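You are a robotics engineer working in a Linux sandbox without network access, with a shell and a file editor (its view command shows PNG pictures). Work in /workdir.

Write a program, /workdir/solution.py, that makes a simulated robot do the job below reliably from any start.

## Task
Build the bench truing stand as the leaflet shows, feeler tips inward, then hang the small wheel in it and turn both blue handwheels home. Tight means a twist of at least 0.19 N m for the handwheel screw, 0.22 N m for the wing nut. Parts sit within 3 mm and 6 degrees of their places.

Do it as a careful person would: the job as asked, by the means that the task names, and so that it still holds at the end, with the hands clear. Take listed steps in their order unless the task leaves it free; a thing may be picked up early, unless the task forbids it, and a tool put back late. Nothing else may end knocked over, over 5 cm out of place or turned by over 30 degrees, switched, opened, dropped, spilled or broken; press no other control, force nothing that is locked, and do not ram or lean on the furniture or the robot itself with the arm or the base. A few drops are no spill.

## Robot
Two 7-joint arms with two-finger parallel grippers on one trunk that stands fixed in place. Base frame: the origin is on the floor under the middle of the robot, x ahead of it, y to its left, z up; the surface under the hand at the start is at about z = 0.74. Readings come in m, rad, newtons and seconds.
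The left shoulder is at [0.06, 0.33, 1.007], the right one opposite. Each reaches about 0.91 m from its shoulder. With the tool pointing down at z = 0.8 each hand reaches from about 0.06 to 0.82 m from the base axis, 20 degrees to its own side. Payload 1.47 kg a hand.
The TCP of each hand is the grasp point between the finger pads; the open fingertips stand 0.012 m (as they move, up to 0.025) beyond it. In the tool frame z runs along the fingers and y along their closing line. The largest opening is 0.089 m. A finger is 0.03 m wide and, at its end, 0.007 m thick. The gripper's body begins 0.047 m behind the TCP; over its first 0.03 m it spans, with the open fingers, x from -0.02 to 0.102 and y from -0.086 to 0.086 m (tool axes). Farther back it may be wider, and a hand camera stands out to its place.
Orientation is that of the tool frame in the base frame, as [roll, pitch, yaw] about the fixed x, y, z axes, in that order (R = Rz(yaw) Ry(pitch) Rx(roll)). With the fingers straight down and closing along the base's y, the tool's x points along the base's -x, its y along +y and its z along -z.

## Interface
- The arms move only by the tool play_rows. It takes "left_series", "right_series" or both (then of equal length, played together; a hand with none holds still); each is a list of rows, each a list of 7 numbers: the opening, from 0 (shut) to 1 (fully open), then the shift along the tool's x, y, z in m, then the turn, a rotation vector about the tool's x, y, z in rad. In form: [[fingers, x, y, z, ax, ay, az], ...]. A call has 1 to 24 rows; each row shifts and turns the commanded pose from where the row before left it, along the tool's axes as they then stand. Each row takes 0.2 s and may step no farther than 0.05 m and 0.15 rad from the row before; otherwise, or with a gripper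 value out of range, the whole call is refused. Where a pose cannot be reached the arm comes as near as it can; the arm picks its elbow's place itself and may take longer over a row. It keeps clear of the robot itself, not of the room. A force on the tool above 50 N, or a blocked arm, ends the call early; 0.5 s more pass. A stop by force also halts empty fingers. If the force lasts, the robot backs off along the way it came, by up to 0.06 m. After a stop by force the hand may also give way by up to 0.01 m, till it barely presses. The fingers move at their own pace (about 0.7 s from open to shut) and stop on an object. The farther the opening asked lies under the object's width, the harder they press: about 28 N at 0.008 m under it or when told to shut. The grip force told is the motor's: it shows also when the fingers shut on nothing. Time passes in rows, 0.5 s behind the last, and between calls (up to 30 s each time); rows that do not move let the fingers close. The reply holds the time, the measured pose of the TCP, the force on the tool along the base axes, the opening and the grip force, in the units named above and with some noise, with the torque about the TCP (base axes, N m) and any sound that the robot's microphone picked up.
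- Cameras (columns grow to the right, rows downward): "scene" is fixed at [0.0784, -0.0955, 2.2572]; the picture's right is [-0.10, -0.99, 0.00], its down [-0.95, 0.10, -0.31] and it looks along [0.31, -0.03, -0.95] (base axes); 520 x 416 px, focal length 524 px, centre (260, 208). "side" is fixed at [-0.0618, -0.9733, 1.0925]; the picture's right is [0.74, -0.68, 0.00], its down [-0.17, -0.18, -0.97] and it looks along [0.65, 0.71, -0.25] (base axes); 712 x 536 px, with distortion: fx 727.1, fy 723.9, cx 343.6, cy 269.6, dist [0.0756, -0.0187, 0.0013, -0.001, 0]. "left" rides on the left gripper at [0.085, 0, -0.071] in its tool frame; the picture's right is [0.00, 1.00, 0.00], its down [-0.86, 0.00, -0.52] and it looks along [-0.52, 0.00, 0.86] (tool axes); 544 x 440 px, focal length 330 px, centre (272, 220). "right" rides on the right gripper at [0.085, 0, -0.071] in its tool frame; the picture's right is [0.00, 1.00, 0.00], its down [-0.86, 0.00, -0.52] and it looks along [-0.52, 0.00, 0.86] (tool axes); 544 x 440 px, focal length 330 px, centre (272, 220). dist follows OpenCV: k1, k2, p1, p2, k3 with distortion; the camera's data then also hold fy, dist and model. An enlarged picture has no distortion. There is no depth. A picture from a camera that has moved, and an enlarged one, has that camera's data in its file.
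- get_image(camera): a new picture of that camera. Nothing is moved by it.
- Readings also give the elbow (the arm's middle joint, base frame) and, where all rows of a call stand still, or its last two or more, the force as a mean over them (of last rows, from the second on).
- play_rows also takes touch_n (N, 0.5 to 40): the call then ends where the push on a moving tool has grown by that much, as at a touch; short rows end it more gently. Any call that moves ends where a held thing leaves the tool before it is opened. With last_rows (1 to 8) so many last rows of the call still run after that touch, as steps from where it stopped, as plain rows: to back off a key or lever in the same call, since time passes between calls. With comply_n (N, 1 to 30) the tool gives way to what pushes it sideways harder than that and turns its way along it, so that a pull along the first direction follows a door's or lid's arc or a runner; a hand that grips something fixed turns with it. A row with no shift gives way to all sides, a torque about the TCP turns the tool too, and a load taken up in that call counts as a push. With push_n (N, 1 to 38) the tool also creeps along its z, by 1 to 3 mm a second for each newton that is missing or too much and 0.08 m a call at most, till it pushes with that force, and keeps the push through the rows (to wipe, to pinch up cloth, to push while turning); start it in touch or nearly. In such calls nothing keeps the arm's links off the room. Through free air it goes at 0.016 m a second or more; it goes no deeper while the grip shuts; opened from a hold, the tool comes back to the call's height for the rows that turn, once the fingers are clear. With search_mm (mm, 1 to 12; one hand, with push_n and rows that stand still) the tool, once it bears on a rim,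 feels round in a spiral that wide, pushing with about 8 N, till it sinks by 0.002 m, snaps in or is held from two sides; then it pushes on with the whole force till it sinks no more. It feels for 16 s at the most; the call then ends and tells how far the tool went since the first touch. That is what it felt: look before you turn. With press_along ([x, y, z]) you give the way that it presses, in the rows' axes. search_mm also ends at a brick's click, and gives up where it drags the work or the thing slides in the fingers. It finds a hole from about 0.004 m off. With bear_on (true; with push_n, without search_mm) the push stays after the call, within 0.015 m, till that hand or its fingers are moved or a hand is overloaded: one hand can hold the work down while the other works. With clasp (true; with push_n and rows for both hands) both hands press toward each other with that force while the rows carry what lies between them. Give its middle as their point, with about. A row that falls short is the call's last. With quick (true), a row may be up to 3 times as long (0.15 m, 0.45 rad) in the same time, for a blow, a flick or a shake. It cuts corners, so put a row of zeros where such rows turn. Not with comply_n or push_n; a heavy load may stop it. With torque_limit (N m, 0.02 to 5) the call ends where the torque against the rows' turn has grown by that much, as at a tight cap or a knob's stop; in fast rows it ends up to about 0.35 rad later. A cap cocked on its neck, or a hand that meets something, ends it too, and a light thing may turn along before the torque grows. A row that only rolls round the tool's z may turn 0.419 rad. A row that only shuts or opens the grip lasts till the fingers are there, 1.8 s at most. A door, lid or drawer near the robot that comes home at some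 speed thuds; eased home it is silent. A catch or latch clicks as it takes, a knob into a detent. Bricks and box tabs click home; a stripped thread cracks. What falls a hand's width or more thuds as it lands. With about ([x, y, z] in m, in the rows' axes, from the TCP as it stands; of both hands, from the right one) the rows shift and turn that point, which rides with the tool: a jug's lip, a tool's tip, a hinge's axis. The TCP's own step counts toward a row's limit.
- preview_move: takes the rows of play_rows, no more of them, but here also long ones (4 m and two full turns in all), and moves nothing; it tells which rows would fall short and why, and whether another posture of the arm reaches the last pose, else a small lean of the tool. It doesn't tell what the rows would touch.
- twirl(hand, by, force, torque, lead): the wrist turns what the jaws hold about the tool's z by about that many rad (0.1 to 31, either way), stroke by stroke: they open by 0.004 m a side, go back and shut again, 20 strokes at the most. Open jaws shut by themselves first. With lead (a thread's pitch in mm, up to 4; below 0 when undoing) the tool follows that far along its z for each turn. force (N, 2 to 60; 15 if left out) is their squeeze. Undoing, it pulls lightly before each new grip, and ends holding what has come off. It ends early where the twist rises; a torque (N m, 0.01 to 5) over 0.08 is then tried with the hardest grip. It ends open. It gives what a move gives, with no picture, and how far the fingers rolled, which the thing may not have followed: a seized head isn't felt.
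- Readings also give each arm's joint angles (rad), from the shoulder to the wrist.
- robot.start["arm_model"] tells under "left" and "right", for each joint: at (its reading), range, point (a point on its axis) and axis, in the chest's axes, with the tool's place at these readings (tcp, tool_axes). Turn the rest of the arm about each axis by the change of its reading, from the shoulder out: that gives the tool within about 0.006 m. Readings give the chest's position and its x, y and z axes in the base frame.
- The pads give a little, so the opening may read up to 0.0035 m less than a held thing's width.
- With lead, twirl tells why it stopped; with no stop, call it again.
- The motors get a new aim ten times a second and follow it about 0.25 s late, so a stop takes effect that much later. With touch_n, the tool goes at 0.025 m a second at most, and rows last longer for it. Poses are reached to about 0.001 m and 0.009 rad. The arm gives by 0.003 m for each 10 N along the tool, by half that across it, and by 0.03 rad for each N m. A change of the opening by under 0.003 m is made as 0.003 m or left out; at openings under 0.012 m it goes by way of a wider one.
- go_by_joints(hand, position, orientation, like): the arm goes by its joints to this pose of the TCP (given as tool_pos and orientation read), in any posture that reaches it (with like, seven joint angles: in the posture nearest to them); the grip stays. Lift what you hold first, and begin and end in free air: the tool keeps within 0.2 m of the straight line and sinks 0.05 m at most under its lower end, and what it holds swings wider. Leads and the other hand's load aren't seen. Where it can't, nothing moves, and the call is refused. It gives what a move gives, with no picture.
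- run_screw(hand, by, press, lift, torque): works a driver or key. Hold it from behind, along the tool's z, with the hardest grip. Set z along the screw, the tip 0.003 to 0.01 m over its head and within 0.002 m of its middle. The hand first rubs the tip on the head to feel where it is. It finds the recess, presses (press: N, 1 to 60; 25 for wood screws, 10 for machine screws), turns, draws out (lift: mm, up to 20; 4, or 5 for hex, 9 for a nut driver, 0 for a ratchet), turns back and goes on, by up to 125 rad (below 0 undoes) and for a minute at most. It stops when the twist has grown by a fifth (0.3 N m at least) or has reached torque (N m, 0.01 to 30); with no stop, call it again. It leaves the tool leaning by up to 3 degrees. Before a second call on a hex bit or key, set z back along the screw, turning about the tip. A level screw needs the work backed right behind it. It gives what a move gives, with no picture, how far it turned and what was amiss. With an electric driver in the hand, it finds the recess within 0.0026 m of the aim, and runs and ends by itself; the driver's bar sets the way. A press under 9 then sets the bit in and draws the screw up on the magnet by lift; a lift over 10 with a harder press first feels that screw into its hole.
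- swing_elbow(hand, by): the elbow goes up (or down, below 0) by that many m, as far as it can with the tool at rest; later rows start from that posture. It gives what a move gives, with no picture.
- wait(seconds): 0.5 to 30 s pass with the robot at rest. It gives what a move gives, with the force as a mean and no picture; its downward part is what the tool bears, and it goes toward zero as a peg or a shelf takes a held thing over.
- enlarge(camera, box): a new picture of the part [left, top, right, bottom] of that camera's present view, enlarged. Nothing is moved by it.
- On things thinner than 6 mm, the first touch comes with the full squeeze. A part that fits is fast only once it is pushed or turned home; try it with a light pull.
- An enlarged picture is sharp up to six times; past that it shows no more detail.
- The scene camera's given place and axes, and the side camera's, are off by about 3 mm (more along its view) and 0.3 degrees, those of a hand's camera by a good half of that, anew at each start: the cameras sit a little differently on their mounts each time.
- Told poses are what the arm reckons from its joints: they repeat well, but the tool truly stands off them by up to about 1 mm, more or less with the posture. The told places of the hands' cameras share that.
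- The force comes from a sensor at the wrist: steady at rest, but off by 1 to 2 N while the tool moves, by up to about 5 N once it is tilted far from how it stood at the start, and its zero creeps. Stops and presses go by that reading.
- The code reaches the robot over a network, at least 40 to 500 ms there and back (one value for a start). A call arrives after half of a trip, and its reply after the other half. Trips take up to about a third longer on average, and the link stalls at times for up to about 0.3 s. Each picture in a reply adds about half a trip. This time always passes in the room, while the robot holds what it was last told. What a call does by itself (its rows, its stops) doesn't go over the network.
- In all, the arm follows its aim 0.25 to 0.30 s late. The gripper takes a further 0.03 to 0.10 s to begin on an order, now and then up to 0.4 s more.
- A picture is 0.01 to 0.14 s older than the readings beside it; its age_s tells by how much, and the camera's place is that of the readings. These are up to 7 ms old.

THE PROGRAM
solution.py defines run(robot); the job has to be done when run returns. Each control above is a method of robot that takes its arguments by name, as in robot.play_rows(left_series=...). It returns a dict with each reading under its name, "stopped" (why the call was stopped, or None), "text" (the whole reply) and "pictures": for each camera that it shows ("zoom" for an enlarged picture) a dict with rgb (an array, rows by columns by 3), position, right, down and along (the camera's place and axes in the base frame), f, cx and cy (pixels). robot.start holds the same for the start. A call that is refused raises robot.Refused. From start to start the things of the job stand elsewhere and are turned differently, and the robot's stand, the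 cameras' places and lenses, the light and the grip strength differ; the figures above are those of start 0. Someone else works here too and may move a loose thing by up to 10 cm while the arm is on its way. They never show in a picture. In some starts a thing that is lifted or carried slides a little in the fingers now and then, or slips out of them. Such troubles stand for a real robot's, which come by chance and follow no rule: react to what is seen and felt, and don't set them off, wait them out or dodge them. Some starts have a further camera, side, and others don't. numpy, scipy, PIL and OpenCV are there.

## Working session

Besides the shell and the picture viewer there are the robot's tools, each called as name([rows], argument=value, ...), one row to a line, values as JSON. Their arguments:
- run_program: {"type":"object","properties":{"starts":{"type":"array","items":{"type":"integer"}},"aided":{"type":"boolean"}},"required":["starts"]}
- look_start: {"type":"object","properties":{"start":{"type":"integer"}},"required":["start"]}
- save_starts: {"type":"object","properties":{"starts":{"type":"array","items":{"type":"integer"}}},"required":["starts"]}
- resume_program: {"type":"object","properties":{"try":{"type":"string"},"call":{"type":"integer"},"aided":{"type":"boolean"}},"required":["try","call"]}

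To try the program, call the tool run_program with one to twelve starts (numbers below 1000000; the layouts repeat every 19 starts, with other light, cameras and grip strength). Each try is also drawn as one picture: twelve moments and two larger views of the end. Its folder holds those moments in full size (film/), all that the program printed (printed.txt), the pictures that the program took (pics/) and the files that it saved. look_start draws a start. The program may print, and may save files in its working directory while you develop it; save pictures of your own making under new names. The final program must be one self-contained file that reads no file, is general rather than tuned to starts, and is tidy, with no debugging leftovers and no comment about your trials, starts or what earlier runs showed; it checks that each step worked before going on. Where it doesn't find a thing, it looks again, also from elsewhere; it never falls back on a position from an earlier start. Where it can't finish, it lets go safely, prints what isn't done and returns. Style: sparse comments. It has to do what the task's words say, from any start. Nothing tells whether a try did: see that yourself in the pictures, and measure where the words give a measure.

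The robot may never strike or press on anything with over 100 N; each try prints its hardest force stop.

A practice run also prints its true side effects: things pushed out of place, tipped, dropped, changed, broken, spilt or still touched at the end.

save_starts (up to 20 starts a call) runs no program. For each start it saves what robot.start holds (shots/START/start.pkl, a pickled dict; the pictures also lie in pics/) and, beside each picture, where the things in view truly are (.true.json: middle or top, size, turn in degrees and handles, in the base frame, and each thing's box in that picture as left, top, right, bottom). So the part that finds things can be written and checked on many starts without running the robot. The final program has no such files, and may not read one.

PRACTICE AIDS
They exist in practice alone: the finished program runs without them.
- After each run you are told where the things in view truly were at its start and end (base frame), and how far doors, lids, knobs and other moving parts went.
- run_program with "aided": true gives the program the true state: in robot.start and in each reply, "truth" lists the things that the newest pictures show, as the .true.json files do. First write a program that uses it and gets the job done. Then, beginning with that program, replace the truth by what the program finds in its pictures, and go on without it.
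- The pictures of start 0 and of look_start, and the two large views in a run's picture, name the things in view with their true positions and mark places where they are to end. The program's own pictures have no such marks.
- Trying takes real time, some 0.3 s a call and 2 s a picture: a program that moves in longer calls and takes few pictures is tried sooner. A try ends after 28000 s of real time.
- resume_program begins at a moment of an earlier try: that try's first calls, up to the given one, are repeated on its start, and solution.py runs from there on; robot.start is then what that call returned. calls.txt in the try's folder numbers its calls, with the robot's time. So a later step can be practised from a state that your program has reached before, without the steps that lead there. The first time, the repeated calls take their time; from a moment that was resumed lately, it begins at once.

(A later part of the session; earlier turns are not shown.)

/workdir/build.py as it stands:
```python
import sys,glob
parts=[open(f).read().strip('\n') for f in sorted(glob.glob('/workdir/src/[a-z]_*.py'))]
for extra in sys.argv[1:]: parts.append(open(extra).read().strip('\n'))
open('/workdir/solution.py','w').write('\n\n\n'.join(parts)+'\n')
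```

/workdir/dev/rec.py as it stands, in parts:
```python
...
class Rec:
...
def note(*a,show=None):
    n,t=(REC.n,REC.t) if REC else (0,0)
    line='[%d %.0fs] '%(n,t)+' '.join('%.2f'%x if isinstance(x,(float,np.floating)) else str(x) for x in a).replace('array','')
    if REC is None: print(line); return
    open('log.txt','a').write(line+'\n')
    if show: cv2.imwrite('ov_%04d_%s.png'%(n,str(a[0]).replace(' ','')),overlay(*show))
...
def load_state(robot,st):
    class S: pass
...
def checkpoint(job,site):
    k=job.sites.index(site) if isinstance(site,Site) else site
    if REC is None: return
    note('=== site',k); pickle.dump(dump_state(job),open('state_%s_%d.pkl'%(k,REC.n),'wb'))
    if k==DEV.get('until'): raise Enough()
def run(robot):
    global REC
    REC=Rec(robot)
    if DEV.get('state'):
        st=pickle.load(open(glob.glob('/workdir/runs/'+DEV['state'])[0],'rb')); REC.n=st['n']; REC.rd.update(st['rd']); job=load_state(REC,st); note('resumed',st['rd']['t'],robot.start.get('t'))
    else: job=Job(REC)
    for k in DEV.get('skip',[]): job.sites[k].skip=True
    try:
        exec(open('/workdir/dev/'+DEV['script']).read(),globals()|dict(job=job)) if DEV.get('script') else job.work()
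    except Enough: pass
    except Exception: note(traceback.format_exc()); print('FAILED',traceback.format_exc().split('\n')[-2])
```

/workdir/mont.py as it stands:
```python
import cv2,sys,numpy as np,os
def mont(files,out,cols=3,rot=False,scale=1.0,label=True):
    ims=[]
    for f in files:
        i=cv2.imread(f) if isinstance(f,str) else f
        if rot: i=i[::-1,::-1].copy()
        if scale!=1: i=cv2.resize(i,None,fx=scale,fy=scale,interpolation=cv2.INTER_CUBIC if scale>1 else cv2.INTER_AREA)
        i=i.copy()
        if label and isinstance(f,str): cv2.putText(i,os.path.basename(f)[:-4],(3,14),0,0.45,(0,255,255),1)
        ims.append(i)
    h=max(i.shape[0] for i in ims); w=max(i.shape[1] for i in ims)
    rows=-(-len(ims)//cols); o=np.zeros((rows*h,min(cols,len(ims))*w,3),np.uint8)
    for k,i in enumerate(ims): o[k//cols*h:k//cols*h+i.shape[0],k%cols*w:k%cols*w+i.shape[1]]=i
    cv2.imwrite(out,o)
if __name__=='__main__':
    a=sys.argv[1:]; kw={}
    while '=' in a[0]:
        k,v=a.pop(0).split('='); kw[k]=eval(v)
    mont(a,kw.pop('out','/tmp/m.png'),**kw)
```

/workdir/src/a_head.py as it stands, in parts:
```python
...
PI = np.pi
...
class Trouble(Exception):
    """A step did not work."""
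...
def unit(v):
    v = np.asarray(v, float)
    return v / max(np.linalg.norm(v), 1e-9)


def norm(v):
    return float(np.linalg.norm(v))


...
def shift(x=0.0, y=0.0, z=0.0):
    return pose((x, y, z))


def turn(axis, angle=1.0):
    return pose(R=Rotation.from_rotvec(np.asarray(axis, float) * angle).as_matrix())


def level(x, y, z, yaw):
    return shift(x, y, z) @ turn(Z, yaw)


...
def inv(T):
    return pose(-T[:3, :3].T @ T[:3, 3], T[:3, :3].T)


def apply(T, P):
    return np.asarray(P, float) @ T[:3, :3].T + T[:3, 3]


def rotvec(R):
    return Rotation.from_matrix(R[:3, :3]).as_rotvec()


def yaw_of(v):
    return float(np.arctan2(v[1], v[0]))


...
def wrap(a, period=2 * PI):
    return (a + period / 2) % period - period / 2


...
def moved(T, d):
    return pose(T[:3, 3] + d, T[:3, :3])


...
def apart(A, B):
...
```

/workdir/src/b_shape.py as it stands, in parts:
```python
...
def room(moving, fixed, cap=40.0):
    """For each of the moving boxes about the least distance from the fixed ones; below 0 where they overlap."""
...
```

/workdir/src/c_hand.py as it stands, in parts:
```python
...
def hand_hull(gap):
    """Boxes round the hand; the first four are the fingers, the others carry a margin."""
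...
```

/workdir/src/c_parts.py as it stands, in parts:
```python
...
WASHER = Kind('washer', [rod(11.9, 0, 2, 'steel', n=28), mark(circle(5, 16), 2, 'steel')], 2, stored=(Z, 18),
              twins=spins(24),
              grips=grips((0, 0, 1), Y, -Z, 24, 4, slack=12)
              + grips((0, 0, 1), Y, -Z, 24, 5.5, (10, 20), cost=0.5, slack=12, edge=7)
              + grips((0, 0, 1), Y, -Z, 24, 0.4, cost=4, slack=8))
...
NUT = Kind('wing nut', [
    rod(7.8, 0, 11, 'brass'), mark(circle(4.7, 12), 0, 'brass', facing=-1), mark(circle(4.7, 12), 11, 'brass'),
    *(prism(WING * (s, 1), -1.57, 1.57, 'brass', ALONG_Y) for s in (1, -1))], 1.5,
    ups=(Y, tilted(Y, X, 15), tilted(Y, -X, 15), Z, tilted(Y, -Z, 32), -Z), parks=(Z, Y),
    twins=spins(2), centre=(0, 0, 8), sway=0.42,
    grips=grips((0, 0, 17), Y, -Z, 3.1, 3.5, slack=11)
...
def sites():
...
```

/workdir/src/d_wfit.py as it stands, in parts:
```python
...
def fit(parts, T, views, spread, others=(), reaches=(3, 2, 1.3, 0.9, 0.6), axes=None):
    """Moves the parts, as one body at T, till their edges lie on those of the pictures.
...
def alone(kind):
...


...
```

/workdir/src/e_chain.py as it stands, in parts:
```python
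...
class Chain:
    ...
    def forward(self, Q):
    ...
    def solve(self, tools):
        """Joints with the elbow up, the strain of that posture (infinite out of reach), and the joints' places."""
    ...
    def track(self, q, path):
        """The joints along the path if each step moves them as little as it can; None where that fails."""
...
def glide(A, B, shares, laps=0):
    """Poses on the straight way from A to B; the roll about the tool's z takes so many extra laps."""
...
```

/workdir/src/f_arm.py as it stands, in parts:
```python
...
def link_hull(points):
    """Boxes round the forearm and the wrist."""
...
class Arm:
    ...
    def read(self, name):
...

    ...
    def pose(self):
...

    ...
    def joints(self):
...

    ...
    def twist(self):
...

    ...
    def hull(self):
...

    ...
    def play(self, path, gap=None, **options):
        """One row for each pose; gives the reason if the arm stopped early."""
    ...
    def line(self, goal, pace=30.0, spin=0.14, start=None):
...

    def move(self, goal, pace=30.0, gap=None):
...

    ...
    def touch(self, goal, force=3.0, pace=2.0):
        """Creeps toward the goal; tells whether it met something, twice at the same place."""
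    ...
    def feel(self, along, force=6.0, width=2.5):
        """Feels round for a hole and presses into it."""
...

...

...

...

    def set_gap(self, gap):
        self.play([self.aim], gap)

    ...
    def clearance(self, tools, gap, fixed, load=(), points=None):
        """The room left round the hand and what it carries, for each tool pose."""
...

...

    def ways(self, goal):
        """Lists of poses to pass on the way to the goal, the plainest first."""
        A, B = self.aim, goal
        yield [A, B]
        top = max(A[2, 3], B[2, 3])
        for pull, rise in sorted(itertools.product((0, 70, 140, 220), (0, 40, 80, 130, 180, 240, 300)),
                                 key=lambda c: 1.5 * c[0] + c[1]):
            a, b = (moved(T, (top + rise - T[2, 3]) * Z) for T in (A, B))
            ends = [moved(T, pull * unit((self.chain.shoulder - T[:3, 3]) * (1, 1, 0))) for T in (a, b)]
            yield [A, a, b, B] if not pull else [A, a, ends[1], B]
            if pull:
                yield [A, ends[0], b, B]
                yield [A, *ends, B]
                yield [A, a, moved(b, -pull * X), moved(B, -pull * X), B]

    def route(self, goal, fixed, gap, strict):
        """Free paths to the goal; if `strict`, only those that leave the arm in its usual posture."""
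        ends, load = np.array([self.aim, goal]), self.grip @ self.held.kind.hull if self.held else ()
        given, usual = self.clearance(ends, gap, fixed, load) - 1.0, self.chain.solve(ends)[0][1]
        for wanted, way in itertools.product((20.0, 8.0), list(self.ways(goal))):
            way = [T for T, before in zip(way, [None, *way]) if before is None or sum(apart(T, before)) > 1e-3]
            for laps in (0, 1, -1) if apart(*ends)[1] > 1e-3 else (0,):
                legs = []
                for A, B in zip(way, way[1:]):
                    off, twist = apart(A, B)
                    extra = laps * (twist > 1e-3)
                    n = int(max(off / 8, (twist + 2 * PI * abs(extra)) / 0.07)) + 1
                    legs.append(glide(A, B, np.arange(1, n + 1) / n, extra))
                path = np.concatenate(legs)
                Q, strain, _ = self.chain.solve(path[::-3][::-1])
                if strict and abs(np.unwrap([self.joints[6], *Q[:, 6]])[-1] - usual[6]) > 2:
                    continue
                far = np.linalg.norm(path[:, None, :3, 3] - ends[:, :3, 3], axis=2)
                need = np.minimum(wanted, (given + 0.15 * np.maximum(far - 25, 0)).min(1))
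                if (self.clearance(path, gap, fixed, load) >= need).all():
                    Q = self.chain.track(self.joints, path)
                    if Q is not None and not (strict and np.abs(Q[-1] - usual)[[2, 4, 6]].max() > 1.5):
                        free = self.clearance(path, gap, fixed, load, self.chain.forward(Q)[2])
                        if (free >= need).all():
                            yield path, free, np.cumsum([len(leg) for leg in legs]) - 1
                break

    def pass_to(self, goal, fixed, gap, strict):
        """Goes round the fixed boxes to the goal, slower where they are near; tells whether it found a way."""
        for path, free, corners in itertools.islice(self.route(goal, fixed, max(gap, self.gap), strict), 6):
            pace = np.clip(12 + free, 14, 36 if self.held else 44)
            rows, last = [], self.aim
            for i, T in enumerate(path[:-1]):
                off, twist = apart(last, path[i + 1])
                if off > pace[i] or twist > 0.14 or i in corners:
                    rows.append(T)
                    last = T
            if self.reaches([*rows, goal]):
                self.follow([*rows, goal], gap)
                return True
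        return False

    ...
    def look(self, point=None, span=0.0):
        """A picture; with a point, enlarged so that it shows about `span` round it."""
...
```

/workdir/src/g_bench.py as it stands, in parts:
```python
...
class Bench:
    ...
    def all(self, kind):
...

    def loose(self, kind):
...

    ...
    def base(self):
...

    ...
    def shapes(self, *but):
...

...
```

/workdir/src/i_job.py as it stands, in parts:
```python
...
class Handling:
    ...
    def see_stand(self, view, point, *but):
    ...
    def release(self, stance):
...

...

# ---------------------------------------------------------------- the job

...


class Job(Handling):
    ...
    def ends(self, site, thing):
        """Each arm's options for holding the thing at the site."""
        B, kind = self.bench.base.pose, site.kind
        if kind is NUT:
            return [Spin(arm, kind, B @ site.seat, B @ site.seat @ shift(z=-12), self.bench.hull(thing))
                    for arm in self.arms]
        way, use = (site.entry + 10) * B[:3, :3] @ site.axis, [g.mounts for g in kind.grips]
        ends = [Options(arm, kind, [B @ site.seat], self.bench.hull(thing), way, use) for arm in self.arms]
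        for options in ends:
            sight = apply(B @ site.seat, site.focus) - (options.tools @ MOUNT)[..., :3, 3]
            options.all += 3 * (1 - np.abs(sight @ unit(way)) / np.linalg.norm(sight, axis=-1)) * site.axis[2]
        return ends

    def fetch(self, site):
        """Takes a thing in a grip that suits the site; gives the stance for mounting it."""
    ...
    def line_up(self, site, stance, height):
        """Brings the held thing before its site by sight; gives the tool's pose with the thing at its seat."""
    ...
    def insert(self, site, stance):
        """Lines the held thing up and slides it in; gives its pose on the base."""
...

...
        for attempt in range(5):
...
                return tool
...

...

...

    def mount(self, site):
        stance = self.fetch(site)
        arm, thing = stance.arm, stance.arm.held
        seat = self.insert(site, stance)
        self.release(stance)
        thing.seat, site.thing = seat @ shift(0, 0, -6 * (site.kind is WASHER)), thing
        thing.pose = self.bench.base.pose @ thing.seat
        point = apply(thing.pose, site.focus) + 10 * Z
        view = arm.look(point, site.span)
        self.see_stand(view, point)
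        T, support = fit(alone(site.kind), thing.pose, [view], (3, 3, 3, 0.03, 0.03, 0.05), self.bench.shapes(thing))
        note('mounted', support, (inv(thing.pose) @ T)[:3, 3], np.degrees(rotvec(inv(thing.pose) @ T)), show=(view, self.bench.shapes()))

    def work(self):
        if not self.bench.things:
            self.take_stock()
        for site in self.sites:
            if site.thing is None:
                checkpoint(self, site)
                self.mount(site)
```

```bash
cd /workdir && python3 - <<'E'
p='src/f_arm.py'; s=open(p).read()
s=s.replace('''    def set_gap(self, gap):''','''    def roll(self, by, step=0.4, lead=0.0, **options):
        """Turns about the tool's z, following a thread of that lead; gives how far it came and why it stopped."""
        start, angles = self.aim, np.linspace(0, by, int(abs(by) / step) + 2)[1:]
        stopped = self.play([start @ turn(Z, a) @ shift(z=lead * a / (2 * PI)) for a in angles], **options)
        return by / 2 + wrap(rotvec(inv(start) @ self.pose)[2] - by / 2), stopped

    def holds_back(self, along):
        """Tells by a light pull whether the held thing is fast."""
        start = self.pose
        return self.touch(moved(self.aim, 4 * along), 2.5, 0.7) and apart(start, self.pose)[0] < 2.5

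    def set_gap(self, gap):''')
open(p,'w').write(s)

p='src/i_job.py'; s=open(p).read()
s=s.replace('''    def mount(self, site):
''','''    def start_nut(self, site, stance):
        """Sets the held nut on its stud and gives it a first half turn; gives the tool's pose at the stud's top."""
        arm = stance.arm
        for attempt in range(5):
            tool = self.line_up(site, stance, 2.5)
            arm.touch(moved(tool, -4 * Z), 2.5, 1.0)
            if attempt and (tool - arm.pose)[2, 3] < 1.2:
                arm.feel(-Z, 4)
            arm.roll(PI, 0.2, push_n=4, torque_limit=0.15)
            note('started', (arm.pose - tool)[:3, 3], arm.force, arm.twist)
            if (tool - arm.pose)[2, 3] > 1.2 and arm.twist < 0.1 and arm.holds_back(Z):
                return tool
            arm.roll(-(rotvec(inv(tool) @ arm.aim)[2] + 1) % (2 * PI) - 2 * PI + 1)
            arm.move(moved(arm.aim, 9 * Z), 2)
        raise Trouble('the wing nut does not take the thread')

    def regrip_nut(self, arm, start):
        """Lets go of the wings, goes back over them by half a turn and takes them again."""
        arm.aim, high = arm.pose, start @ shift(z=-11)
        path = [arm.aim, *(start @ shift(z=-h) @ turn(Z, PI) for h in (6, 11, 11)),
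                *(high @ turn(Z, a) for a in np.linspace(PI, 0, 9)[1:]), high, start @ shift(z=-5), start, start, start]
        stopped = arm.play(path, [14] * (len(path) - 1) + [0])
        if stopped or not 2 < arm.gap < 6:
            raise Trouble('the wing nut is not where it was')

    def run_down(self, arm, top):
        """Turns the started nut till it is tight; gives how far it lies under the stud's top."""
        start, roll, snug = pose(arm.pose[:3, 3], top[:3, :3]), PI, False
        for _ in range(45):
            if roll > PI - 0.04:
                start = moved(start, 0.05 * arm.force * (1, 1, 0))
                self.regrip_nut(arm, start)
                roll, rest = 0.0, arm.twist
            left = 12 - (top - start)[2, 3]
            step, limit = (0.025, NUT_TWIST - arm.twist + rest) if snug else (0.4 if left > 2.5 else 0.14, 0.12)
            came, stopped = arm.roll(min(PI - roll, 24 * step - 1e-3), step, 1.25, torque_limit=max(limit, 0.03))
            roll, start = roll + came, moved(start, -1.25 * came / (2 * PI) * Z)
            note('stroke', roll, left, (arm.pose - start)[:3, 3], arm.force, '%.3f' % arm.twist, (stopped or '')[30:90])
            if snug and stopped:
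                return (top - start)[2, 3]
            snug = snug or bool(stopped) and left < 3.5
        raise Trouble('the wing nut does not come tight')

    def mount_nut(self, site):
        stance = self.fetch(site)
        top = self.start_nut(site, stance)
        self.run_down(stance.arm, top)
        self.release(stance)

    def mount(self, site):
''')
s=s.replace("# ---------------------------------------------------------------- the job\n","# ---------------------------------------------------------------- the job\n\nNUT_TWIST, SCREW_TWIST = 0.34, 0.3\n\n")
open(p,'w').write(s)
E
cat > dev/x3.py <<'E'
arm=[a for a in job.arms if a.held][0]
top=moved(arm.pose@turn(Z,-PI),3.07*Z)
d=job.run_down(arm,top); note('down',d)
checkpoint(job,'tight')
arm.look(apply(arm.pose@arm.grip,(0,0,0)),40)
T0=arm.pose
for k in range(5):
    s=arm.play([arm.aim@turn(Z,0.015*i) for i in (1,2)]); note('more %.3f %.3f'%(rotvec(inv(T0)@arm.pose)[2],arm.twist),arm.gap,arm.force)
    if arm.twist>0.45: break
arm.set_gap(14); note(arm.twist); arm.move(moved(arm.aim,40*Z))
arm.look(apply(T0@arm.grip,(0,0,0)),40)
E
echo '{"state":"015_start11/state_started_222.pkl","script":"x3.py"}' > dev/conf.json && python3 build.py dev/rec.py && python3 -c "import solution"
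```

```text
(no output)
```

resume_program(try="015_start11", call=222)

```text
start 11: the program ran to its end; ended at 513 s after 52 calls; force stops 0; side effects: none; picture: runs/017_start11/film.png
truly, at the start (base frame, m): stand base middle [0.449, 0.017, 0.762], turned -92.0 degrees; stand upright middle [0.549, -0.217, 0.823], turned -4.0 degrees; stand upright middle [0.5, 0.27, 0.823], turned 21.0 degrees; stud washer middle [0.586, -0.332, 0.759], turned -86.0 degrees; stud washer middle [0.531, -0.336, 0.759], turned -86.0 degrees; stud washer middle [0.476, -0.339, 0.759], turned -86.0 degrees; gauge bar middle [0.318, -0.402, 0.751], turned -1.0 degrees; rim feeler middle [0.416, -0.399, 0.785], turned 4.0 degrees; rim feeler middle [0.412, -0.343, 0.785], turned 4.0 degrees; small spoked wheel middle [0.555, 0.456, 0.858], turned -148.0 degrees; wing nut middle [0.528, -0.471, 0.748], turned -157.0 degrees; wing nut middle [0.443, -0.225, 0.748], turned 179.0 degrees; wing nut middle [0.651, -0.252, 0.748], turned -116.0 degrees; handwheel screw middle [0.307, -0.238, 0.773], turned -169.0 degrees; handwheel screw middle [0.327, 0.291, 0.773], turned 14.0 degrees; wing nut board middle [0.503, -0.365, 0.754], turned -86.0 degrees
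truly, at the end (base frame, m): stand base middle [0.45, 0.017, 0.762], turned -92.0 degrees; stand upright middle [0.506, -0.094, 0.849], turned -100.0 degrees; stand upright middle [0.513, 0.124, 0.849], turned -101.0 degrees; stud washer middle [0.37, 0.02, 0.773], turned -42.0 degrees; stud washer middle [0.514, 0.164, 0.773], turned -63.0 degrees; stud washer middle [0.504, -0.135, 0.773], turned -31.0 degrees; gauge bar middle [0.408, 0.018, 0.777], turned -92.0 degrees; rim feeler middle [0.416, -0.399, 0.785], turned 4.0 degrees; rim feeler middle [0.412, -0.343, 0.785], turned 4.0 degrees; small spoked wheel middle [0.555, 0.456, 0.858], turned -148.0 degrees; wing nut middle [0.528, -0.471, 0.748], turned -157.0 degrees; wing nut middle [0.515, 0.164, 0.785], turned 78.0 degrees; wing nut middle [0.651, -0.252, 0.748], turned -116.0 degrees; handwheel screw middle [0.307, -0.238, 0.773], turned -169.0 degrees; handwheel screw middle [0.327, 0.291, 0.773], turned 14.0 degrees; leaflet middle [0.686, 0.048, 0.873], turned -88.0 degrees
```

```bash
cd /workdir && ./lg 017 200; cat runs/017*/printed.txt | cut -c1-300 | tail -5
```

```text
[222 0s] resumed 336.80 337.00
[224 344s] stroke 3.15 8.93 [-1.33  1.16 -0.27] [-3.8  1.5  0.3] 0.040 
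[226 352s] stroke 3.15 8.30 [-1.94  1.69  0.15] [-3.7  3.3 -0.4] 0.038 
[228 361s] stroke 3.14 7.68 [-3.85  3.52 -0.22] [-7.8  4.8  0. ] 0.049 
[230 367s]   reply play_rows stopped in row 3 (right hand): the torque grew by the amount asked  
[230 367s] stroke 0.48 7.05 [ 4.04 -8.82 -0.03] [-3.4 -0.9  0.7] 0.053  the torque grew by the amount asked; the commanded pose is 
[231 368s]   reply play_rows stopped in row 3 (right hand): the torque grew by the amount asked  
[231 368s] stroke 0.80 6.96 [ 1.34 -9.32  0.03] [-3.5 -0.7  1.2] 0.035  the torque grew by the amount asked; the commanded pose is 
[232 371s]   reply play_rows stopped in row 6 (right hand): the torque grew by the amount asked  
[232 371s] stroke 2.71 6.90 [-7.86  2.38  0.22] [-0.3  2.1 -0.5] 0.011  the torque grew by the amount asked; the commanded pose is 
[233 372s]   reply play_rows stopped in row 2 (right hand): the torque grew by the amount asked  
[233 372s] stroke 3.02 6.51 [-6.56  4.58  0.08] [ 0.1  1.7 -0.6] 0.011  the torque grew by the amount asked; the commanded pose is 
[234 373s] stroke 3.13 6.45 [-6.26  5.18 -0.  ] [ 2.5  3.7 -0.5] 0.082 
[236 381s] stroke 3.15 6.43 [ 0.81 -0.7   1.02] [2.3 1.  0.5] 0.019 
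[238 388s] stroke 3.15 5.81 [ 1.8  -1.65 -0.85] [ 4.8  1.6 -0.1] 0.050 
[240 396s] stroke 3.15 5.18 [ 2.66 -3.13 -0.02] [ 7.3 -3.1  0. ] 0.031 
[242 404s] stroke 3.16 4.55 [ 3.79 -4.18  0.61] [ 9.9 -7.1  0. ] 0.043 
[244 410s]   reply play_rows stopped in row 3 (right hand): the torque grew by the amount asked  
[244 410s] stroke 0.31 3.92 [-7.5  10.08 -1.03] [ 0.8  1.  -0.3] 0.031  the torque grew by the amount asked; the commanded pose is 
[245 411s]   reply play_rows stopped in row 3 (right hand): the torque grew by the amount asked  
[245 411s] stroke 0.54 3.86 [-5.   11.28 -0.99] [1.4 3.2 0.3] 0.033  the torque grew by the amount asked; the commanded pose is 
[246 412s]   reply play_rows stopped in row 3 (right hand): the torque grew by the amount asked  
[246 412s] stroke 0.98 3.82 [ 0.2  11.47 -0.9 ] [ 3.1  0.9 -0.2] 0.044  the torque grew by the amount asked; the commanded pose is 
[247 414s]   reply play_rows stopped in row 5 (right hand): the torque grew by the amount asked  
[247 414s] stroke 2.40 3.73 [10.6   0.17 -1.02] [ 0.1 -2.   1.2] 0.062  the torque grew by the amount asked; the commanded pose is 
[248 416s]   reply play_rows stopped in row 2 (right hand): the torque grew by the amount asked  
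[248 416s] stroke 2.89 3.45 [ 9.8  -5.52 -0.92] [-1.2 -2.6  0.7] 0.052  the torque grew by the amount asked; the commanded pose is 
[249 418s] stroke 3.14 3.35 [ 8.6  -7.43 -0.97] [-5.5 -8.5  3.3] 0.174 
[251 430s] stroke 0.60 3.30 [-0.73  0.4  -0.75] [-6.4 -7.4  2.5] 0.040 
[252 435s] stroke 1.20 3.18 [-0.63  0.4  -0.83] [-5.4 -5.   1.8] 0.040 
[253 441s] stroke 1.80 3.06 [-0.63  0.3  -0.81] [-5.2 -5.5  1.4] 0.050 
[254 446s] stroke 2.41 2.94 [-0.43  0.5  -0.69] [-5.4 -7.6  2.1] 0.011 
[255 452s] stroke 3.01 2.82 [-0.33  0.6  -0.67] [-3.5 -5.3  1.4] 0.051 
[256 454s] stroke 3.14 2.70 [-0.33  0.5  -0.64] [-4.3 -5.1  1.2] 0.041 
[258 465s] stroke 0.60 2.67 [-0.31 -0.04  0.47] [-5.  -5.5  1.4] 0.040 
[259 470s] stroke 1.19 2.56 [-0.51 -0.04  0.39] [-5.1 -5.4  2.3] 0.050 
[260 476s] stroke 1.79 2.44 [-0.71  0.46  0.41] [-5.5 -5.2  1.5] 0.051 
[261 481s] stroke 2.39 2.32 [-0.91  0.85  0.33] [-5.4 -5.4  1.8] 0.051 
[262 487s] stroke 2.99 2.20 [-0.41  1.16  0.35] [-6.4 -5.3  1.9] 0.051 
[263 489s] stroke 3.14 2.08 [-0.31  1.16  0.38] [-4.  -1.8 -0.4] 0.041 
[265 500s] stroke 0.60 2.05 [ 0.49 -0.85  0.5 ] [-4.2 -5.8  1.4] 0.071 
[266 506s]   reply play_rows stopped in row 17 (right hand): the torque grew by the amount asked  
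[266 506s] stroke 0.97 1.93 [-0.11 -0.65  0.37] [ 0.1  0.5 -0.1] -0.082 : the torque grew by the amount asked; the commanded pose is
[266 506s] down 10.14
[266 506s] === site tight
[268 507s] more 0.013 0.351 4.40 [ 0.9  1.2 -0.4]
[269 508s] more 0.039 0.311 4.40 [ 0.  -1.   0.3]
[270 510s] more 0.074 0.279 4.40 [-0.3 -0.7  0.2]
[271 511s] more 0.100 0.460 4.40 [ 0.9  1.4 -0.2]
[272 512s] 0.02
```

```bash
cd /workdir && python3 - <<'E'
p='src/i_job.py'; s=open(p).read()
old=s[s.index("    def regrip_nut"):s.index("    def work(self")]
new='''    def regrip_nut(self, arm, start):
        """Lets go of the wings, goes back over them by half a turn and takes them again; gives the idle twist."""
        high = start @ shift(z=-11)
        arm.play([arm.aim, arm.aim @ shift(z=-5), arm.aim @ shift(z=-11)], 14)
        arm.aim, idle = arm.pose, arm.twist
        path = [*(high @ turn(Z, a) for a in np.linspace(PI, 0, 9)), high, start @ shift(z=-5), start, start, start]
        if arm.play(path, [14] * (len(path) - 1) + [0]) or not 2 < arm.gap < 6:
            raise Trouble('the wing nut is not where it was')
        return idle

    def run_down(self, arm, top):
        """Turns the started nut till it is tight."""
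        start = taken = pose(arm.pose[:3, 3], top[:3, :3])
        roll, snug = PI, 0
        for _ in range(70):
            if roll > PI - 0.04:
                start = moved(start, ((taken + arm.pose) / 2 - start)[:3, 3] * (1, 1, 0))
                roll, idle, taken = 0.0, self.regrip_nut(arm, start), arm.pose
            left = NUT_TRAVEL - (top - start)[2, 3]
            if snug:
                came, stopped = arm.roll(0.05, 0.03)
            else:
                came, stopped = arm.roll(PI - roll, 0.4 if left > 2 else 0.14, NUT_LEAD, torque_limit=0.13)
            roll, start = roll + came, moved(start, -NUT_LEAD * came / (2 * PI) * Z)
            note('stroke', roll, left, (arm.pose - start)[:3, 3], arm.force, '%.3f' % (arm.twist - idle), bool(stopped))
            if arm.twist - idle > NUT_TWIST:
                if left > 2.5:
                    break
                return
            snug = 3 if stopped or arm.twist - idle > 0.12 else max(snug - 1, 0)
        raise Trouble('the wing nut does not come tight')

    def mount(self, site):
        stance = self.fetch(site)
        arm, thing = stance.arm, stance.arm.held
        if site.kind is NUT:
            self.run_down(arm, self.start_nut(site, stance))
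            seat = level(*site.seat[:2, 3], site.seat[2, 3] - NUT_TRAVEL,
                         yaw_of((inv(self.bench.base.pose) @ arm.pose @ arm.grip)[:3, 0]))
        else:
            seat = self.insert(site, stance)
        self.release(stance)
        thing.seat, site.thing = seat @ shift(0, 0, -5 * (site.kind is WASHER)), thing
        thing.pose = self.bench.base.pose @ thing.seat
        point = apply(thing.pose, site.focus) + 10 * Z
        view = arm.look(point, site.span)
        self.see_stand(view, point)
        T, support = fit(alone(site.kind), thing.pose, [view], (3, 3, 3, 0.03, 0.03, 0.05), self.bench.shapes(thing))
        note('mounted', support, (inv(thing.pose) @ T)[:3, 3], np.degrees(rotvec(inv(thing.pose) @ T)), show=(view, self.bench.shapes()))

'''
s=s.replace(old,new)
s=s.replace("NUT_TWIST, SCREW_TWIST = 0.34, 0.3\n","NUT_TWIST, NUT_LEAD, NUT_TRAVEL = 0.33, 1.25, 10.2\n")
s=s.replace("B @ site.seat @ shift(z=-12)","B @ site.seat @ shift(z=-NUT_TRAVEL)")
open(p,'w').write(s)
E
cat > dev/x3.py <<'E'
arm=[a for a in job.arms if a.held]
th=[t for t in job.bench.loose(NUT) if t.pose[2,3]>770 or norm(t.middle-job.bench.base.middle)<200][0]
th.seat=job.sites[6].seat@shift(z=-10.2); th.pose=job.bench.base.pose@th.seat; job.sites[6].thing=th
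for a in job.arms: a.held=None
a=job.arms[1]; a.aim=a.pose; a.opening=14
job.work()
E
python3 - <<'E'
import pickle,glob
exec(open('/workdir/dev/lib.py').read())
st=pickle.load(open(glob.glob('/workdir/runs/017*/state_tight*')[0],'rb')); print(st['n'])
E
tail -3 runs/017*/calls.txt; sed -i "s/REC.n=st\['n'\]; REC.rd.update(st\['rd'\]);/REC.n=DEV.get('call',st['n']); st['rd'].update({k:v for k,v in robot.start.items() if k!='pictures'}); REC.rd.update(st['rd']);/" dev/rec.py
echo '{"state":"017_start11/state_tight_266.pkl","script":"x3.py","call":273,"until":12}' > dev/conf.json && python3 build.py dev/rec.py && python3 -c "import solution"
```

```text
266
272 511.8 s play_rows
273 512.9 s play_rows
274 513.1 s enlarge
```

resume_program(try="017_start11", call=273)

```text
start 11: the program ran to its end; ended at 722 s after 97 calls; force stops 0; side effects: none; picture: runs/018_start11/film.png
truly, at the start (base frame, m): stand base middle [0.449, 0.017, 0.762], turned -92.0 degrees; stand upright middle [0.549, -0.217, 0.823], turned -4.0 degrees; stand upright middle [0.5, 0.27, 0.823], turned 21.0 degrees; stud washer middle [0.586, -0.332, 0.759], turned -86.0 degrees; stud washer middle [0.531, -0.336, 0.759], turned -86.0 degrees; stud washer middle [0.476, -0.339, 0.759], turned -86.0 degrees; gauge bar middle [0.318, -0.402, 0.751], turned -1.0 degrees; rim feeler middle [0.416, -0.399, 0.785], turned 4.0 degrees; rim feeler middle [0.412, -0.343, 0.785], turned 4.0 degrees; small spoked wheel middle [0.555, 0.456, 0.858], turned -148.0 degrees; wing nut middle [0.528, -0.471, 0.748], turned -157.0 degrees; wing nut middle [0.443, -0.225, 0.748], turned 179.0 degrees; wing nut middle [0.651, -0.252, 0.748], turned -116.0 degrees; handwheel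 screw middle [0.307, -0.238, 0.773], turned -169.0 degrees; handwheel screw middle [0.327, 0.291, 0.773], turned 14.0 degrees; wing nut board middle [0.503, -0.365, 0.754], turned -86.0 degrees
truly, at the end (base frame, m): stand base middle [0.45, 0.017, 0.762], turned -92.0 degrees; stand upright middle [0.506, -0.094, 0.849], turned 88.0 degrees; stand upright middle [0.514, 0.124, 0.849], turned -100.0 degrees; stud washer middle [0.37, 0.02, 0.773], turned -42.0 degrees; stud washer middle [0.514, 0.164, 0.773], turned -63.0 degrees; stud washer middle [0.504, -0.135, 0.773], turned -31.0 degrees; gauge bar middle [0.408, 0.018, 0.777], turned -92.0 degrees; rim feeler middle [0.416, -0.399, 0.785], turned 4.0 degrees; rim feeler middle [0.412, -0.343, 0.785], turned 4.0 degrees; small spoked wheel middle [0.555, 0.456, 0.858], turned -148.0 degrees; wing nut middle [0.528, -0.471, 0.748], turned -157.0 degrees; wing nut middle [0.515, 0.164, 0.785], turned 78.0 degrees; wing nut middle [0.504, -0.135, 0.785], turned -146.0 degrees; handwheel screw middle [0.307, -0.238, 0.773], turned -169.0 degrees; handwheel screw middle [0.327, 0.291, 0.773], turned 14.0 degrees; screw cradle middle [0.306, -0.245, 0.758], turned -87.0 degrees
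FAILED <run_path>.Trouble: the left arm finds no free way
```

```bash
cd /workdir && ./lg 018 170 | grep -v 'stroke 3.1[3-6].*False'
```

```text
[273 0s] resumed 512.90 512.90
[273 0s] === site 7
[273 0s] plan wing nut right 3 False
[277 521s] relocate wing nut 0.57 [ 1.3  -0.04  0.28] [ 0.    0.16 -0.  ]
[284 530s] gripped wing nut 40.10 20.7 [0.55 0.15 0.02] [-0.2 -0.4  0.1]
[290 542s] held 0.70 [-0.24 -0.02  1.04] [-0.11 -0.82  0.08]
[292 546s] set down False [-0.12 -0.93 -1.31] [ 1.1 -1.2  2.6]
[295 548s] relocate wing nut 0.20 [-0.3   0.28  0.01] [ 0.04 -0.    0.21]
[295 548s] plan wing nut left 0 True
[299 556s] elbow [-0.07 -0.56 -0.34  2.1  -0.18  1.58  0.43]
[304 564s] relocate wing nut 0.55 [-0.76  1.97  0.02] [-0.04 -0.01 -0.1 ]
[311 572s] gripped wing nut 4.10 21.6 [-0.01  0.02 -0.8 ] [0.6 0.3 0. ]
[317 583s] held 0.23 [ 0.05  0.12 -0.12] [-0.11 -0.13  0.1 ]
[317 583s] stand 0.42 [-1.92  2.31 -0.12] [-0.   -0.01  0.01]
[317 583s] aim [-0.5   3.02  1.22]
[325 596s] started [-0.2  -0.12 -4.32] [-1.8  2.   5.2] 0.04
[360 706s]   reply play_rows stopped in row 23 (left hand): the torque grew by the amount asked  
[360 706s] stroke 3.12 -0.28 [ 0.1  -0.05 -0.23] [-0.3  0.5  0.2] -0.100 True
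[363 712s] stroke 0.05 -0.90 [ 0.5   0.2  -0.52] [-1.7  1.5  0.3] 0.100 False
[364 714s] stroke 0.09 -0.91 [ 0.5   0.2  -0.51] [-1.1  1.6  0. ] 0.230 False
[365 716s] stroke 0.13 -0.92 [ 0.5  0.2 -0.5] [ 1.3 -0.9 -1.5] 0.270 False
[366 717s] stroke 0.18 -0.92 [ 0.5   0.2  -0.49] [ 0.7 -0.7 -2.1] 0.289 False
[367 718s] stroke 0.22 -0.93 [ 0.6   0.2  -0.48] [ 0.3 -0.3 -2.7] 0.380 False
[370 721s] stand 0.50 [-0.12  0.81 -1.33] [0.01 0.01 0.03]
[370 721s] mounted 0.58 [-0.44  0.27  0.06] [ 1.04  0.27 -0.04]
[370 721s] === site 8
[370 721s] plan wing nut right 28 False
[370 721s] unwind [ 0.86  0.7  -0.07  1.35  0.05  1.09  1.36]
[370 721s] Traceback (most recent call last):
  File "solution.py", line 1769, in run
  File "<string>", line 6, in <module>
  File "solution.py", line 1703, in work
  File "solution.py", line 1680, in mount
  File "solution.py", line 1586, in fetch
  File "solution.py", line 1487, in pick
  File "solution.py", line 1424, in go
  File "solution.py", line 1420, in park
  File "solution.py", line 1102, in travel
<run_path>.Trouble: the left arm finds no free way
```

```bash
cd /workdir && cat >> dev/lib.py <<'E'
def job_of(state):
    src=open('/workdir/dev/rec.py').read(); exec(src,globals())
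    class R:
        class Refused(Exception): pass
        def preview_move(s,**k): return dict(text='ok')
    st=pickle.load(open(glob.glob('/workdir/runs/'+state)[0],'rb'))
    return load_state(R(),st)
E
cat > /tmp/d.py <<'E'
exec(open('/workdir/dev/lib.py').read())
job=job_of('018*/state_8_*'); arm,o=job.arms
fixed=np.concatenate([job.bench.hull(),o.hull])
print(arm.pose,arm.joints,o.pose[:3,3],o.joints,arm.gap)
m=arm.hull; print(room(m,fixed)); print(room(m,o.hull))
print(arm.clearance(np.array([arm.aim,arm.berth]),14,fixed))
for up in (20,50,100,150,200): 
    T=moved(arm.aim,up*Z); Q=arm.chain.track(arm.joints,arm.line(T,8)); print(up,room(T@hand_hull(14),fixed).min(),room(link_hull(arm.chain.forward(Q)[2])[-1],fixed))
E
python3 /tmp/d.py
```

```text
[[   0.84    0.55   -0.    503.2 ]
 [   0.55   -0.84    0.   -135.41]
 [   0.     -0.     -1.    858.7 ]
 [   0.      0.      0.      1.  ]] [ 0.86  0.7  -0.07  1.35  0.05  1.09  1.36] [ 330.4  -499.02 1110.2 ] [ 0.58 -0.8  -0.68  2.08 -0.48  1.72  0.77] 13.899999999999999
[39.15 40.   39.16 40.   28.   12.8   5.28 32.63 40.   40.   34.65 35.43 40.   40.  ]
[40. 40. 40. 40. 40. 40. 40. 40. 40. 40. 40. 40. 40. 40.]
[ 5.05 40.  ]
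20 5.043476 [40. 40.]
50 12.83232 [40. 40.]
100 40.0 [40. 40.]
150 40.0 [40. 40.]
200 40.0 [40. 40.]
```

```bash
cd /workdir && python3 - <<'E'
p='src/f_arm.py'; s=open(p).read()
s=s.replace("far = np.linalg.norm(path[:, None, :3, 3] - ends[:, :3, 3], axis=2)","far = np.linalg.norm((path[:, None, :3, 3] - ends[:, :3, 3]) * (1, 1, 0.15), axis=2)")
s=s.replace("(given + 0.15 * np.maximum(far - 25, 0))","(given + 0.15 * np.maximum(far - 20, 0))")
s=s.replace("itertools.product((20.0, 8.0), list","itertools.product((20.0, 8.0, 4.0), list")
open(p,'w').write(s)
E
echo '{"state":"018_start11/state_8_370.pkl","until":12}' > dev/conf.json && python3 build.py dev/rec.py && python3 -c "import solution"
```

```text
(no output)
```

resume_program(try="018_start11", call=370)

```text
start 11: the program ran to its end; ended at 722 s after 0 calls; force stops 0; side effects: none; picture: runs/019_start11/film.png
truly, at the start (base frame, m): stand base middle [0.449, 0.017, 0.762], turned -92.0 degrees; stand upright middle [0.549, -0.217, 0.823], turned -4.0 degrees; stand upright middle [0.5, 0.27, 0.823], turned 21.0 degrees; stud washer middle [0.586, -0.332, 0.759], turned -86.0 degrees; stud washer middle [0.531, -0.336, 0.759], turned -86.0 degrees; stud washer middle [0.476, -0.339, 0.759], turned -86.0 degrees; gauge bar middle [0.318, -0.402, 0.751], turned -1.0 degrees; rim feeler middle [0.416, -0.399, 0.785], turned 4.0 degrees; rim feeler middle [0.412, -0.343, 0.785], turned 4.0 degrees; small spoked wheel middle [0.555, 0.456, 0.858], turned -148.0 degrees; wing nut middle [0.528, -0.471, 0.748], turned -157.0 degrees; wing nut middle [0.443, -0.225, 0.748], turned 179.0 degrees; wing nut middle [0.651, -0.252, 0.748], turned -116.0 degrees; handwheel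 screw middle [0.307, -0.238, 0.773], turned -169.0 degrees; handwheel screw middle [0.327, 0.291, 0.773], turned 14.0 degrees; wing nut board middle [0.503, -0.365, 0.754], turned -86.0 degrees
truly, at the end (base frame, m): stand base middle [0.45, 0.017, 0.762], turned -92.0 degrees; stand upright middle [0.506, -0.094, 0.849], turned 88.0 degrees; stand upright middle [0.514, 0.124, 0.849], turned -100.0 degrees; stud washer middle [0.37, 0.02, 0.773], turned -42.0 degrees; stud washer middle [0.514, 0.164, 0.773], turned -63.0 degrees; stud washer middle [0.504, -0.135, 0.773], turned -31.0 degrees; gauge bar middle [0.408, 0.018, 0.777], turned -92.0 degrees; rim feeler middle [0.416, -0.399, 0.785], turned 4.0 degrees; rim feeler middle [0.412, -0.343, 0.785], turned 4.0 degrees; small spoked wheel middle [0.555, 0.456, 0.858], turned -148.0 degrees; wing nut middle [0.528, -0.471, 0.748], turned -157.0 degrees; wing nut middle [0.515, 0.164, 0.785], turned 78.0 degrees; wing nut middle [0.504, -0.135, 0.785], turned -146.0 degrees; handwheel screw middle [0.307, -0.238, 0.773], turned -169.0 degrees; handwheel screw middle [0.327, 0.291, 0.773], turned 14.0 degrees; screw cradle middle [0.306, -0.245, 0.758], turned -87.0 degrees
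FAILED <run_path>.Trouble: the left arm finds no free way
```

```bash
cd /workdir && ./lg 019 170 | grep -v 'stroke 3.1[3-6].*False'
```

```text
[370 0s] resumed 721.40 721.40
[370 0s] === site 8
[370 0s] plan wing nut right 28 False
[370 0s] unwind [ 0.86  0.7  -0.07  1.35  0.05  1.09  1.36]
[370 0s] Traceback (most recent call last):
  File "solution.py", line 1769, in run
  File "solution.py", line 1703, in work
  File "solution.py", line 1680, in mount
  File "solution.py", line 1586, in fetch
  File "solution.py", line 1487, in pick
  File "solution.py", line 1424, in go
  File "solution.py", line 1420, in park
  File "solution.py", line 1102, in travel
<run_path>.Trouble: the left arm finds no free way
```

```bash
cd /workdir && cat > /tmp/d.py <<'E'
exec(open('/workdir/dev/lib.py').read())
job=job_of('018*/state_8_*'); arm,o=job.arms
fixed=np.concatenate([job.bench.hull(),o.hull]); goal=arm.berth
print('joints',arm.joints,'usual',arm.chain.solve(goal[None])[0], 'aim-pose',apart(arm.aim,arm.pose))
for way in list(arm.ways(goal))[:8]:
    way = [T for T, before in zip(way, [None, *way]) if before is None or sum(apart(T, before)) > 1e-3]
    path=np.concatenate([glide(A,B,np.arange(1,n+1)/n) for A,B in zip(way,way[1:]) for n in [int(max(apart(A,B)[0]/8,apart(A,B)[1]/.07))+1]])
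    c=arm.clearance(path,14,fixed); Q=arm.chain.track(arm.joints,path); S=arm.chain.solve(path[::-3][::-1])[0]
    print(len(way),len(path),'clear',c.min().round(1),c.argmin(),'track',None if Q is None else Q[-1],'J7',np.unwrap([arm.joints[6],*S[:,6]])[-1].round(2))
E
python3 /tmp/d.py
```

```text
joints [ 0.86  0.7  -0.07  1.35  0.05  1.09  1.36] usual [[-0.56 -0.52 -0.    2.12 -0.    1.55  0.22]] aim-pose (0.5184559997092538, 0.0024191508631819787)
2 89 clear -14.7 10 track [ 0.39 -0.71 -0.61  2.1  -0.38  1.65  0.65] J7 0.22
3 115 clear 5.0 2 track None J7 0.22
4 126 clear 5.0 2 track None J7 0.22
4 136 clear 5.0 2 track None J7 0.22
4 122 clear 5.0 2 track None J7 0.22
3 108 clear 0.6 2 track [ 0.47 -0.75 -0.65  2.09 -0.43  1.68  0.7 ] J7 0.22
4 115 clear 0.6 2 track [ 0.6  -0.81 -0.7   2.08 -0.49  1.72  0.78] J7 0.22
4 127 clear 5.0 2 track None J7 0.22
```

```bash
cd /workdir && python3 - <<'E'
p='src/f_arm.py'; s=open(p).read()
old=s[s.index("    def ways(self"):s.index("    def pass_to(self")]
new='''    def exits(self, T, room_at):
        """Short lists of poses that lead away from T: upward, toward the shoulder, or toward the bench's edge."""
        inward = unit((self.chain.shoulder - T[:3, 3]) * (1, 1, 0))
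        exits = [[h * Z] for h in (45, 90, 140, 200, 270, 350)] + [[-100 * X, h * Z - 100 * X] for h in (150, 280)]
        exits += [[h * Z, (h + 0.6 * d) * Z + d * inward] for h in (45, 110, 200) for d in (90, 180)]
        exits += [[-d * T[:3, 2], h * Z - d * T[:3, 2]] for d in (50,) for h in (120, 250) if T[2, 2] > -0.9]
        last = np.array([moved(T, e[-1]) for e in exits])
        good = np.isfinite(self.chain.solve(last)[1]) & (room_at(last) > 8) & (last[:, 2, 3] < 1300)
        return [[], *([moved(T, d) for d in e] for e, ok in zip(exits, good) if ok)]

    def route(self, goal, fixed, gap, strict):
        """Free paths to the goal, the best first; if `strict`, only those that end in the arm's usual posture."""
        def room_at(tools, points=None):
            return self.clearance(tools, gap, fixed, self.grip @ self.held.kind.hull if self.held else (), points)

        ends = np.array([self.aim, goal])
        Q = self.chain.solve(glide(*ends, np.linspace(0, 1, 15)))[0]
        laps = round((Q[-1, 6] - np.unwrap([self.joints[6], *Q[:, 6]])[-1]) / (2 * PI)) * strict
        given, legs = room_at(ends) - 1.0, {}

        def leg(A, B):
            key = A.tobytes() + B.tobytes()
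            if key not in legs:
                off, twist = apart(A, B)
                extra = laps * (twist > 1e-3)
                n = int(max(off / 8, (twist + 2 * PI * abs(extra)) / 0.07)) + 1
                path = glide(A, B, np.arange(1, n + 1) / n, extra)
                far = np.linalg.norm((path[:, None, :3, 3] - ends[:, :3, 3]) * (1, 1, 0.15), axis=2)
                legs[key] = path, (given + 0.15 * np.maximum(far - 20, 0)).min(1), room_at(path)
            return legs[key]

        ways = [[self.aim, *a, *b[::-1], goal] for a, b in itertools.product(*(self.exits(T, room_at) for T in ends))]
        ways.sort(key=lambda way: sum(apart(A, B)[0] + 20 for A, B in zip(way, way[1:])))
        tracked = 0
        for wanted, way in itertools.product((20.0, 8.0, 4.0), ways):
            pairs = sorted(zip(way, way[1:]), key=lambda pair: apart(*pair)[0])
            if all(np.all(leg(*pair)[2] >= np.minimum(wanted, leg(*pair)[1])) for pair in pairs) and tracked < 60:
                parts = [leg(A, B) for A, B in zip(way, way[1:])]
                path, need = (np.concatenate([part[k] for part in parts]) for k in (0, 1))
                joints, tracked = self.chain.track(self.joints, path), tracked + 1
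                if joints is not None and not (strict and np.abs(joints[-1] - Q[-1])[[2, 4, 6]].max() > 1.5):
                    free = room_at(path, self.chain.forward(joints)[2])
                    if np.all(free >= np.minimum(wanted, need)):
                        yield path, free, np.cumsum([len(part[0]) for part in parts]) - 1

'''
s=s.replace(old,new)
open(p,'w').write(s)
E
cat > /tmp/d.py <<'E'
exec(open('/workdir/dev/lib.py').read())
job=job_of('018*/state_8_*'); arm,o=job.arms
fixed=np.concatenate([job.bench.hull(),o.hull]); t=time.time()
for p,f,c in itertools.islice(arm.route(arm.berth,fixed,14,True),3): print('%.2fs'%(time.time()-t),len(p),f.min(),[p[i][:3,3].round() for i in c])
E
python3 /tmp/d.py && python3 build.py dev/rec.py
```

```text
0.25s 96 5.0432777 [array([ 503., -135.,  903.]), array([441., -70., 957.]), array([ 330.,  500., 1110.])]
0.31s 98 5.0432777 [array([ 503., -135.,  903.]), array([ 379.,   -5., 1011.]), array([ 330.,  500., 1110.])]
0.35s 102 5.043209 [array([ 503., -135.,  998.]), array([ 330.,  500., 1110.])]
```

resume_program(try="018_start11", call=370)

```text
start 11: the program ran to its end; ended at 1131 s after 231 calls; force stops 0; side effects: ts wheel is still touched; picture: runs/020_start11/film.png
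truly, at the start (base frame, m): stand base middle [0.449, 0.017, 0.762], turned -92.0 degrees; stand upright middle [0.549, -0.217, 0.823], turned -4.0 degrees; stand upright middle [0.5, 0.27, 0.823], turned 21.0 degrees; stud washer middle [0.586, -0.332, 0.759], turned -86.0 degrees; stud washer middle [0.531, -0.336, 0.759], turned -86.0 degrees; stud washer middle [0.476, -0.339, 0.759], turned -86.0 degrees; gauge bar middle [0.318, -0.402, 0.751], turned -1.0 degrees; rim feeler middle [0.416, -0.399, 0.785], turned 4.0 degrees; rim feeler middle [0.412, -0.343, 0.785], turned 4.0 degrees; small spoked wheel middle [0.555, 0.456, 0.858], turned -148.0 degrees; wing nut middle [0.528, -0.471, 0.748], turned -157.0 degrees; wing nut middle [0.443, -0.225, 0.748], turned 179.0 degrees; wing nut middle [0.651, -0.252, 0.748], turned -116.0 degrees; handwheel screw middle [0.307, -0.238, 0.773], turned -169.0 degrees; handwheel screw middle [0.327, 0.291, 0.773], turned 14.0 degrees; wing nut board middle [0.503, -0.365, 0.754], turned -86.0 degrees
truly, at the end (base frame, m): stand base middle [0.45, 0.017, 0.762], turned -92.0 degrees; stand upright middle [0.506, -0.094, 0.849], turned 88.0 degrees; stand upright middle [0.514, 0.124, 0.849], turned -99.0 degrees; stud washer middle [0.37, 0.02, 0.773], turned -43.0 degrees; stud washer middle [0.515, 0.164, 0.773], turned -63.0 degrees; stud washer middle [0.504, -0.135, 0.773], turned -31.0 degrees; gauge bar middle [0.408, 0.019, 0.777], turned -93.0 degrees; rim feeler middle [0.448, -0.025, 0.807], turned 87.0 degrees; rim feeler middle [0.451, 0.045, 0.807], turned 86.0 degrees; small spoked wheel middle [0.456, 0.019, 0.898], turned 174.0 degrees; wing nut middle [0.37, 0.02, 0.785], turned -163.0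 degrees; wing nut middle [0.515, 0.165, 0.785], turned 78.0 degrees; wing nut middle [0.504, -0.135, 0.785], turned -146.0 degrees; handwheel screw middle [0.307, -0.238, 0.773], turned -169.0 degrees; handwheel screw middle [0.327, 0.291, 0.773], turned 14.0 degrees; leaflet middle [0.686, 0.048, 0.873], turned -88.0 degrees
FAILED <run_path>.Trouble: the wheel does not go in
```

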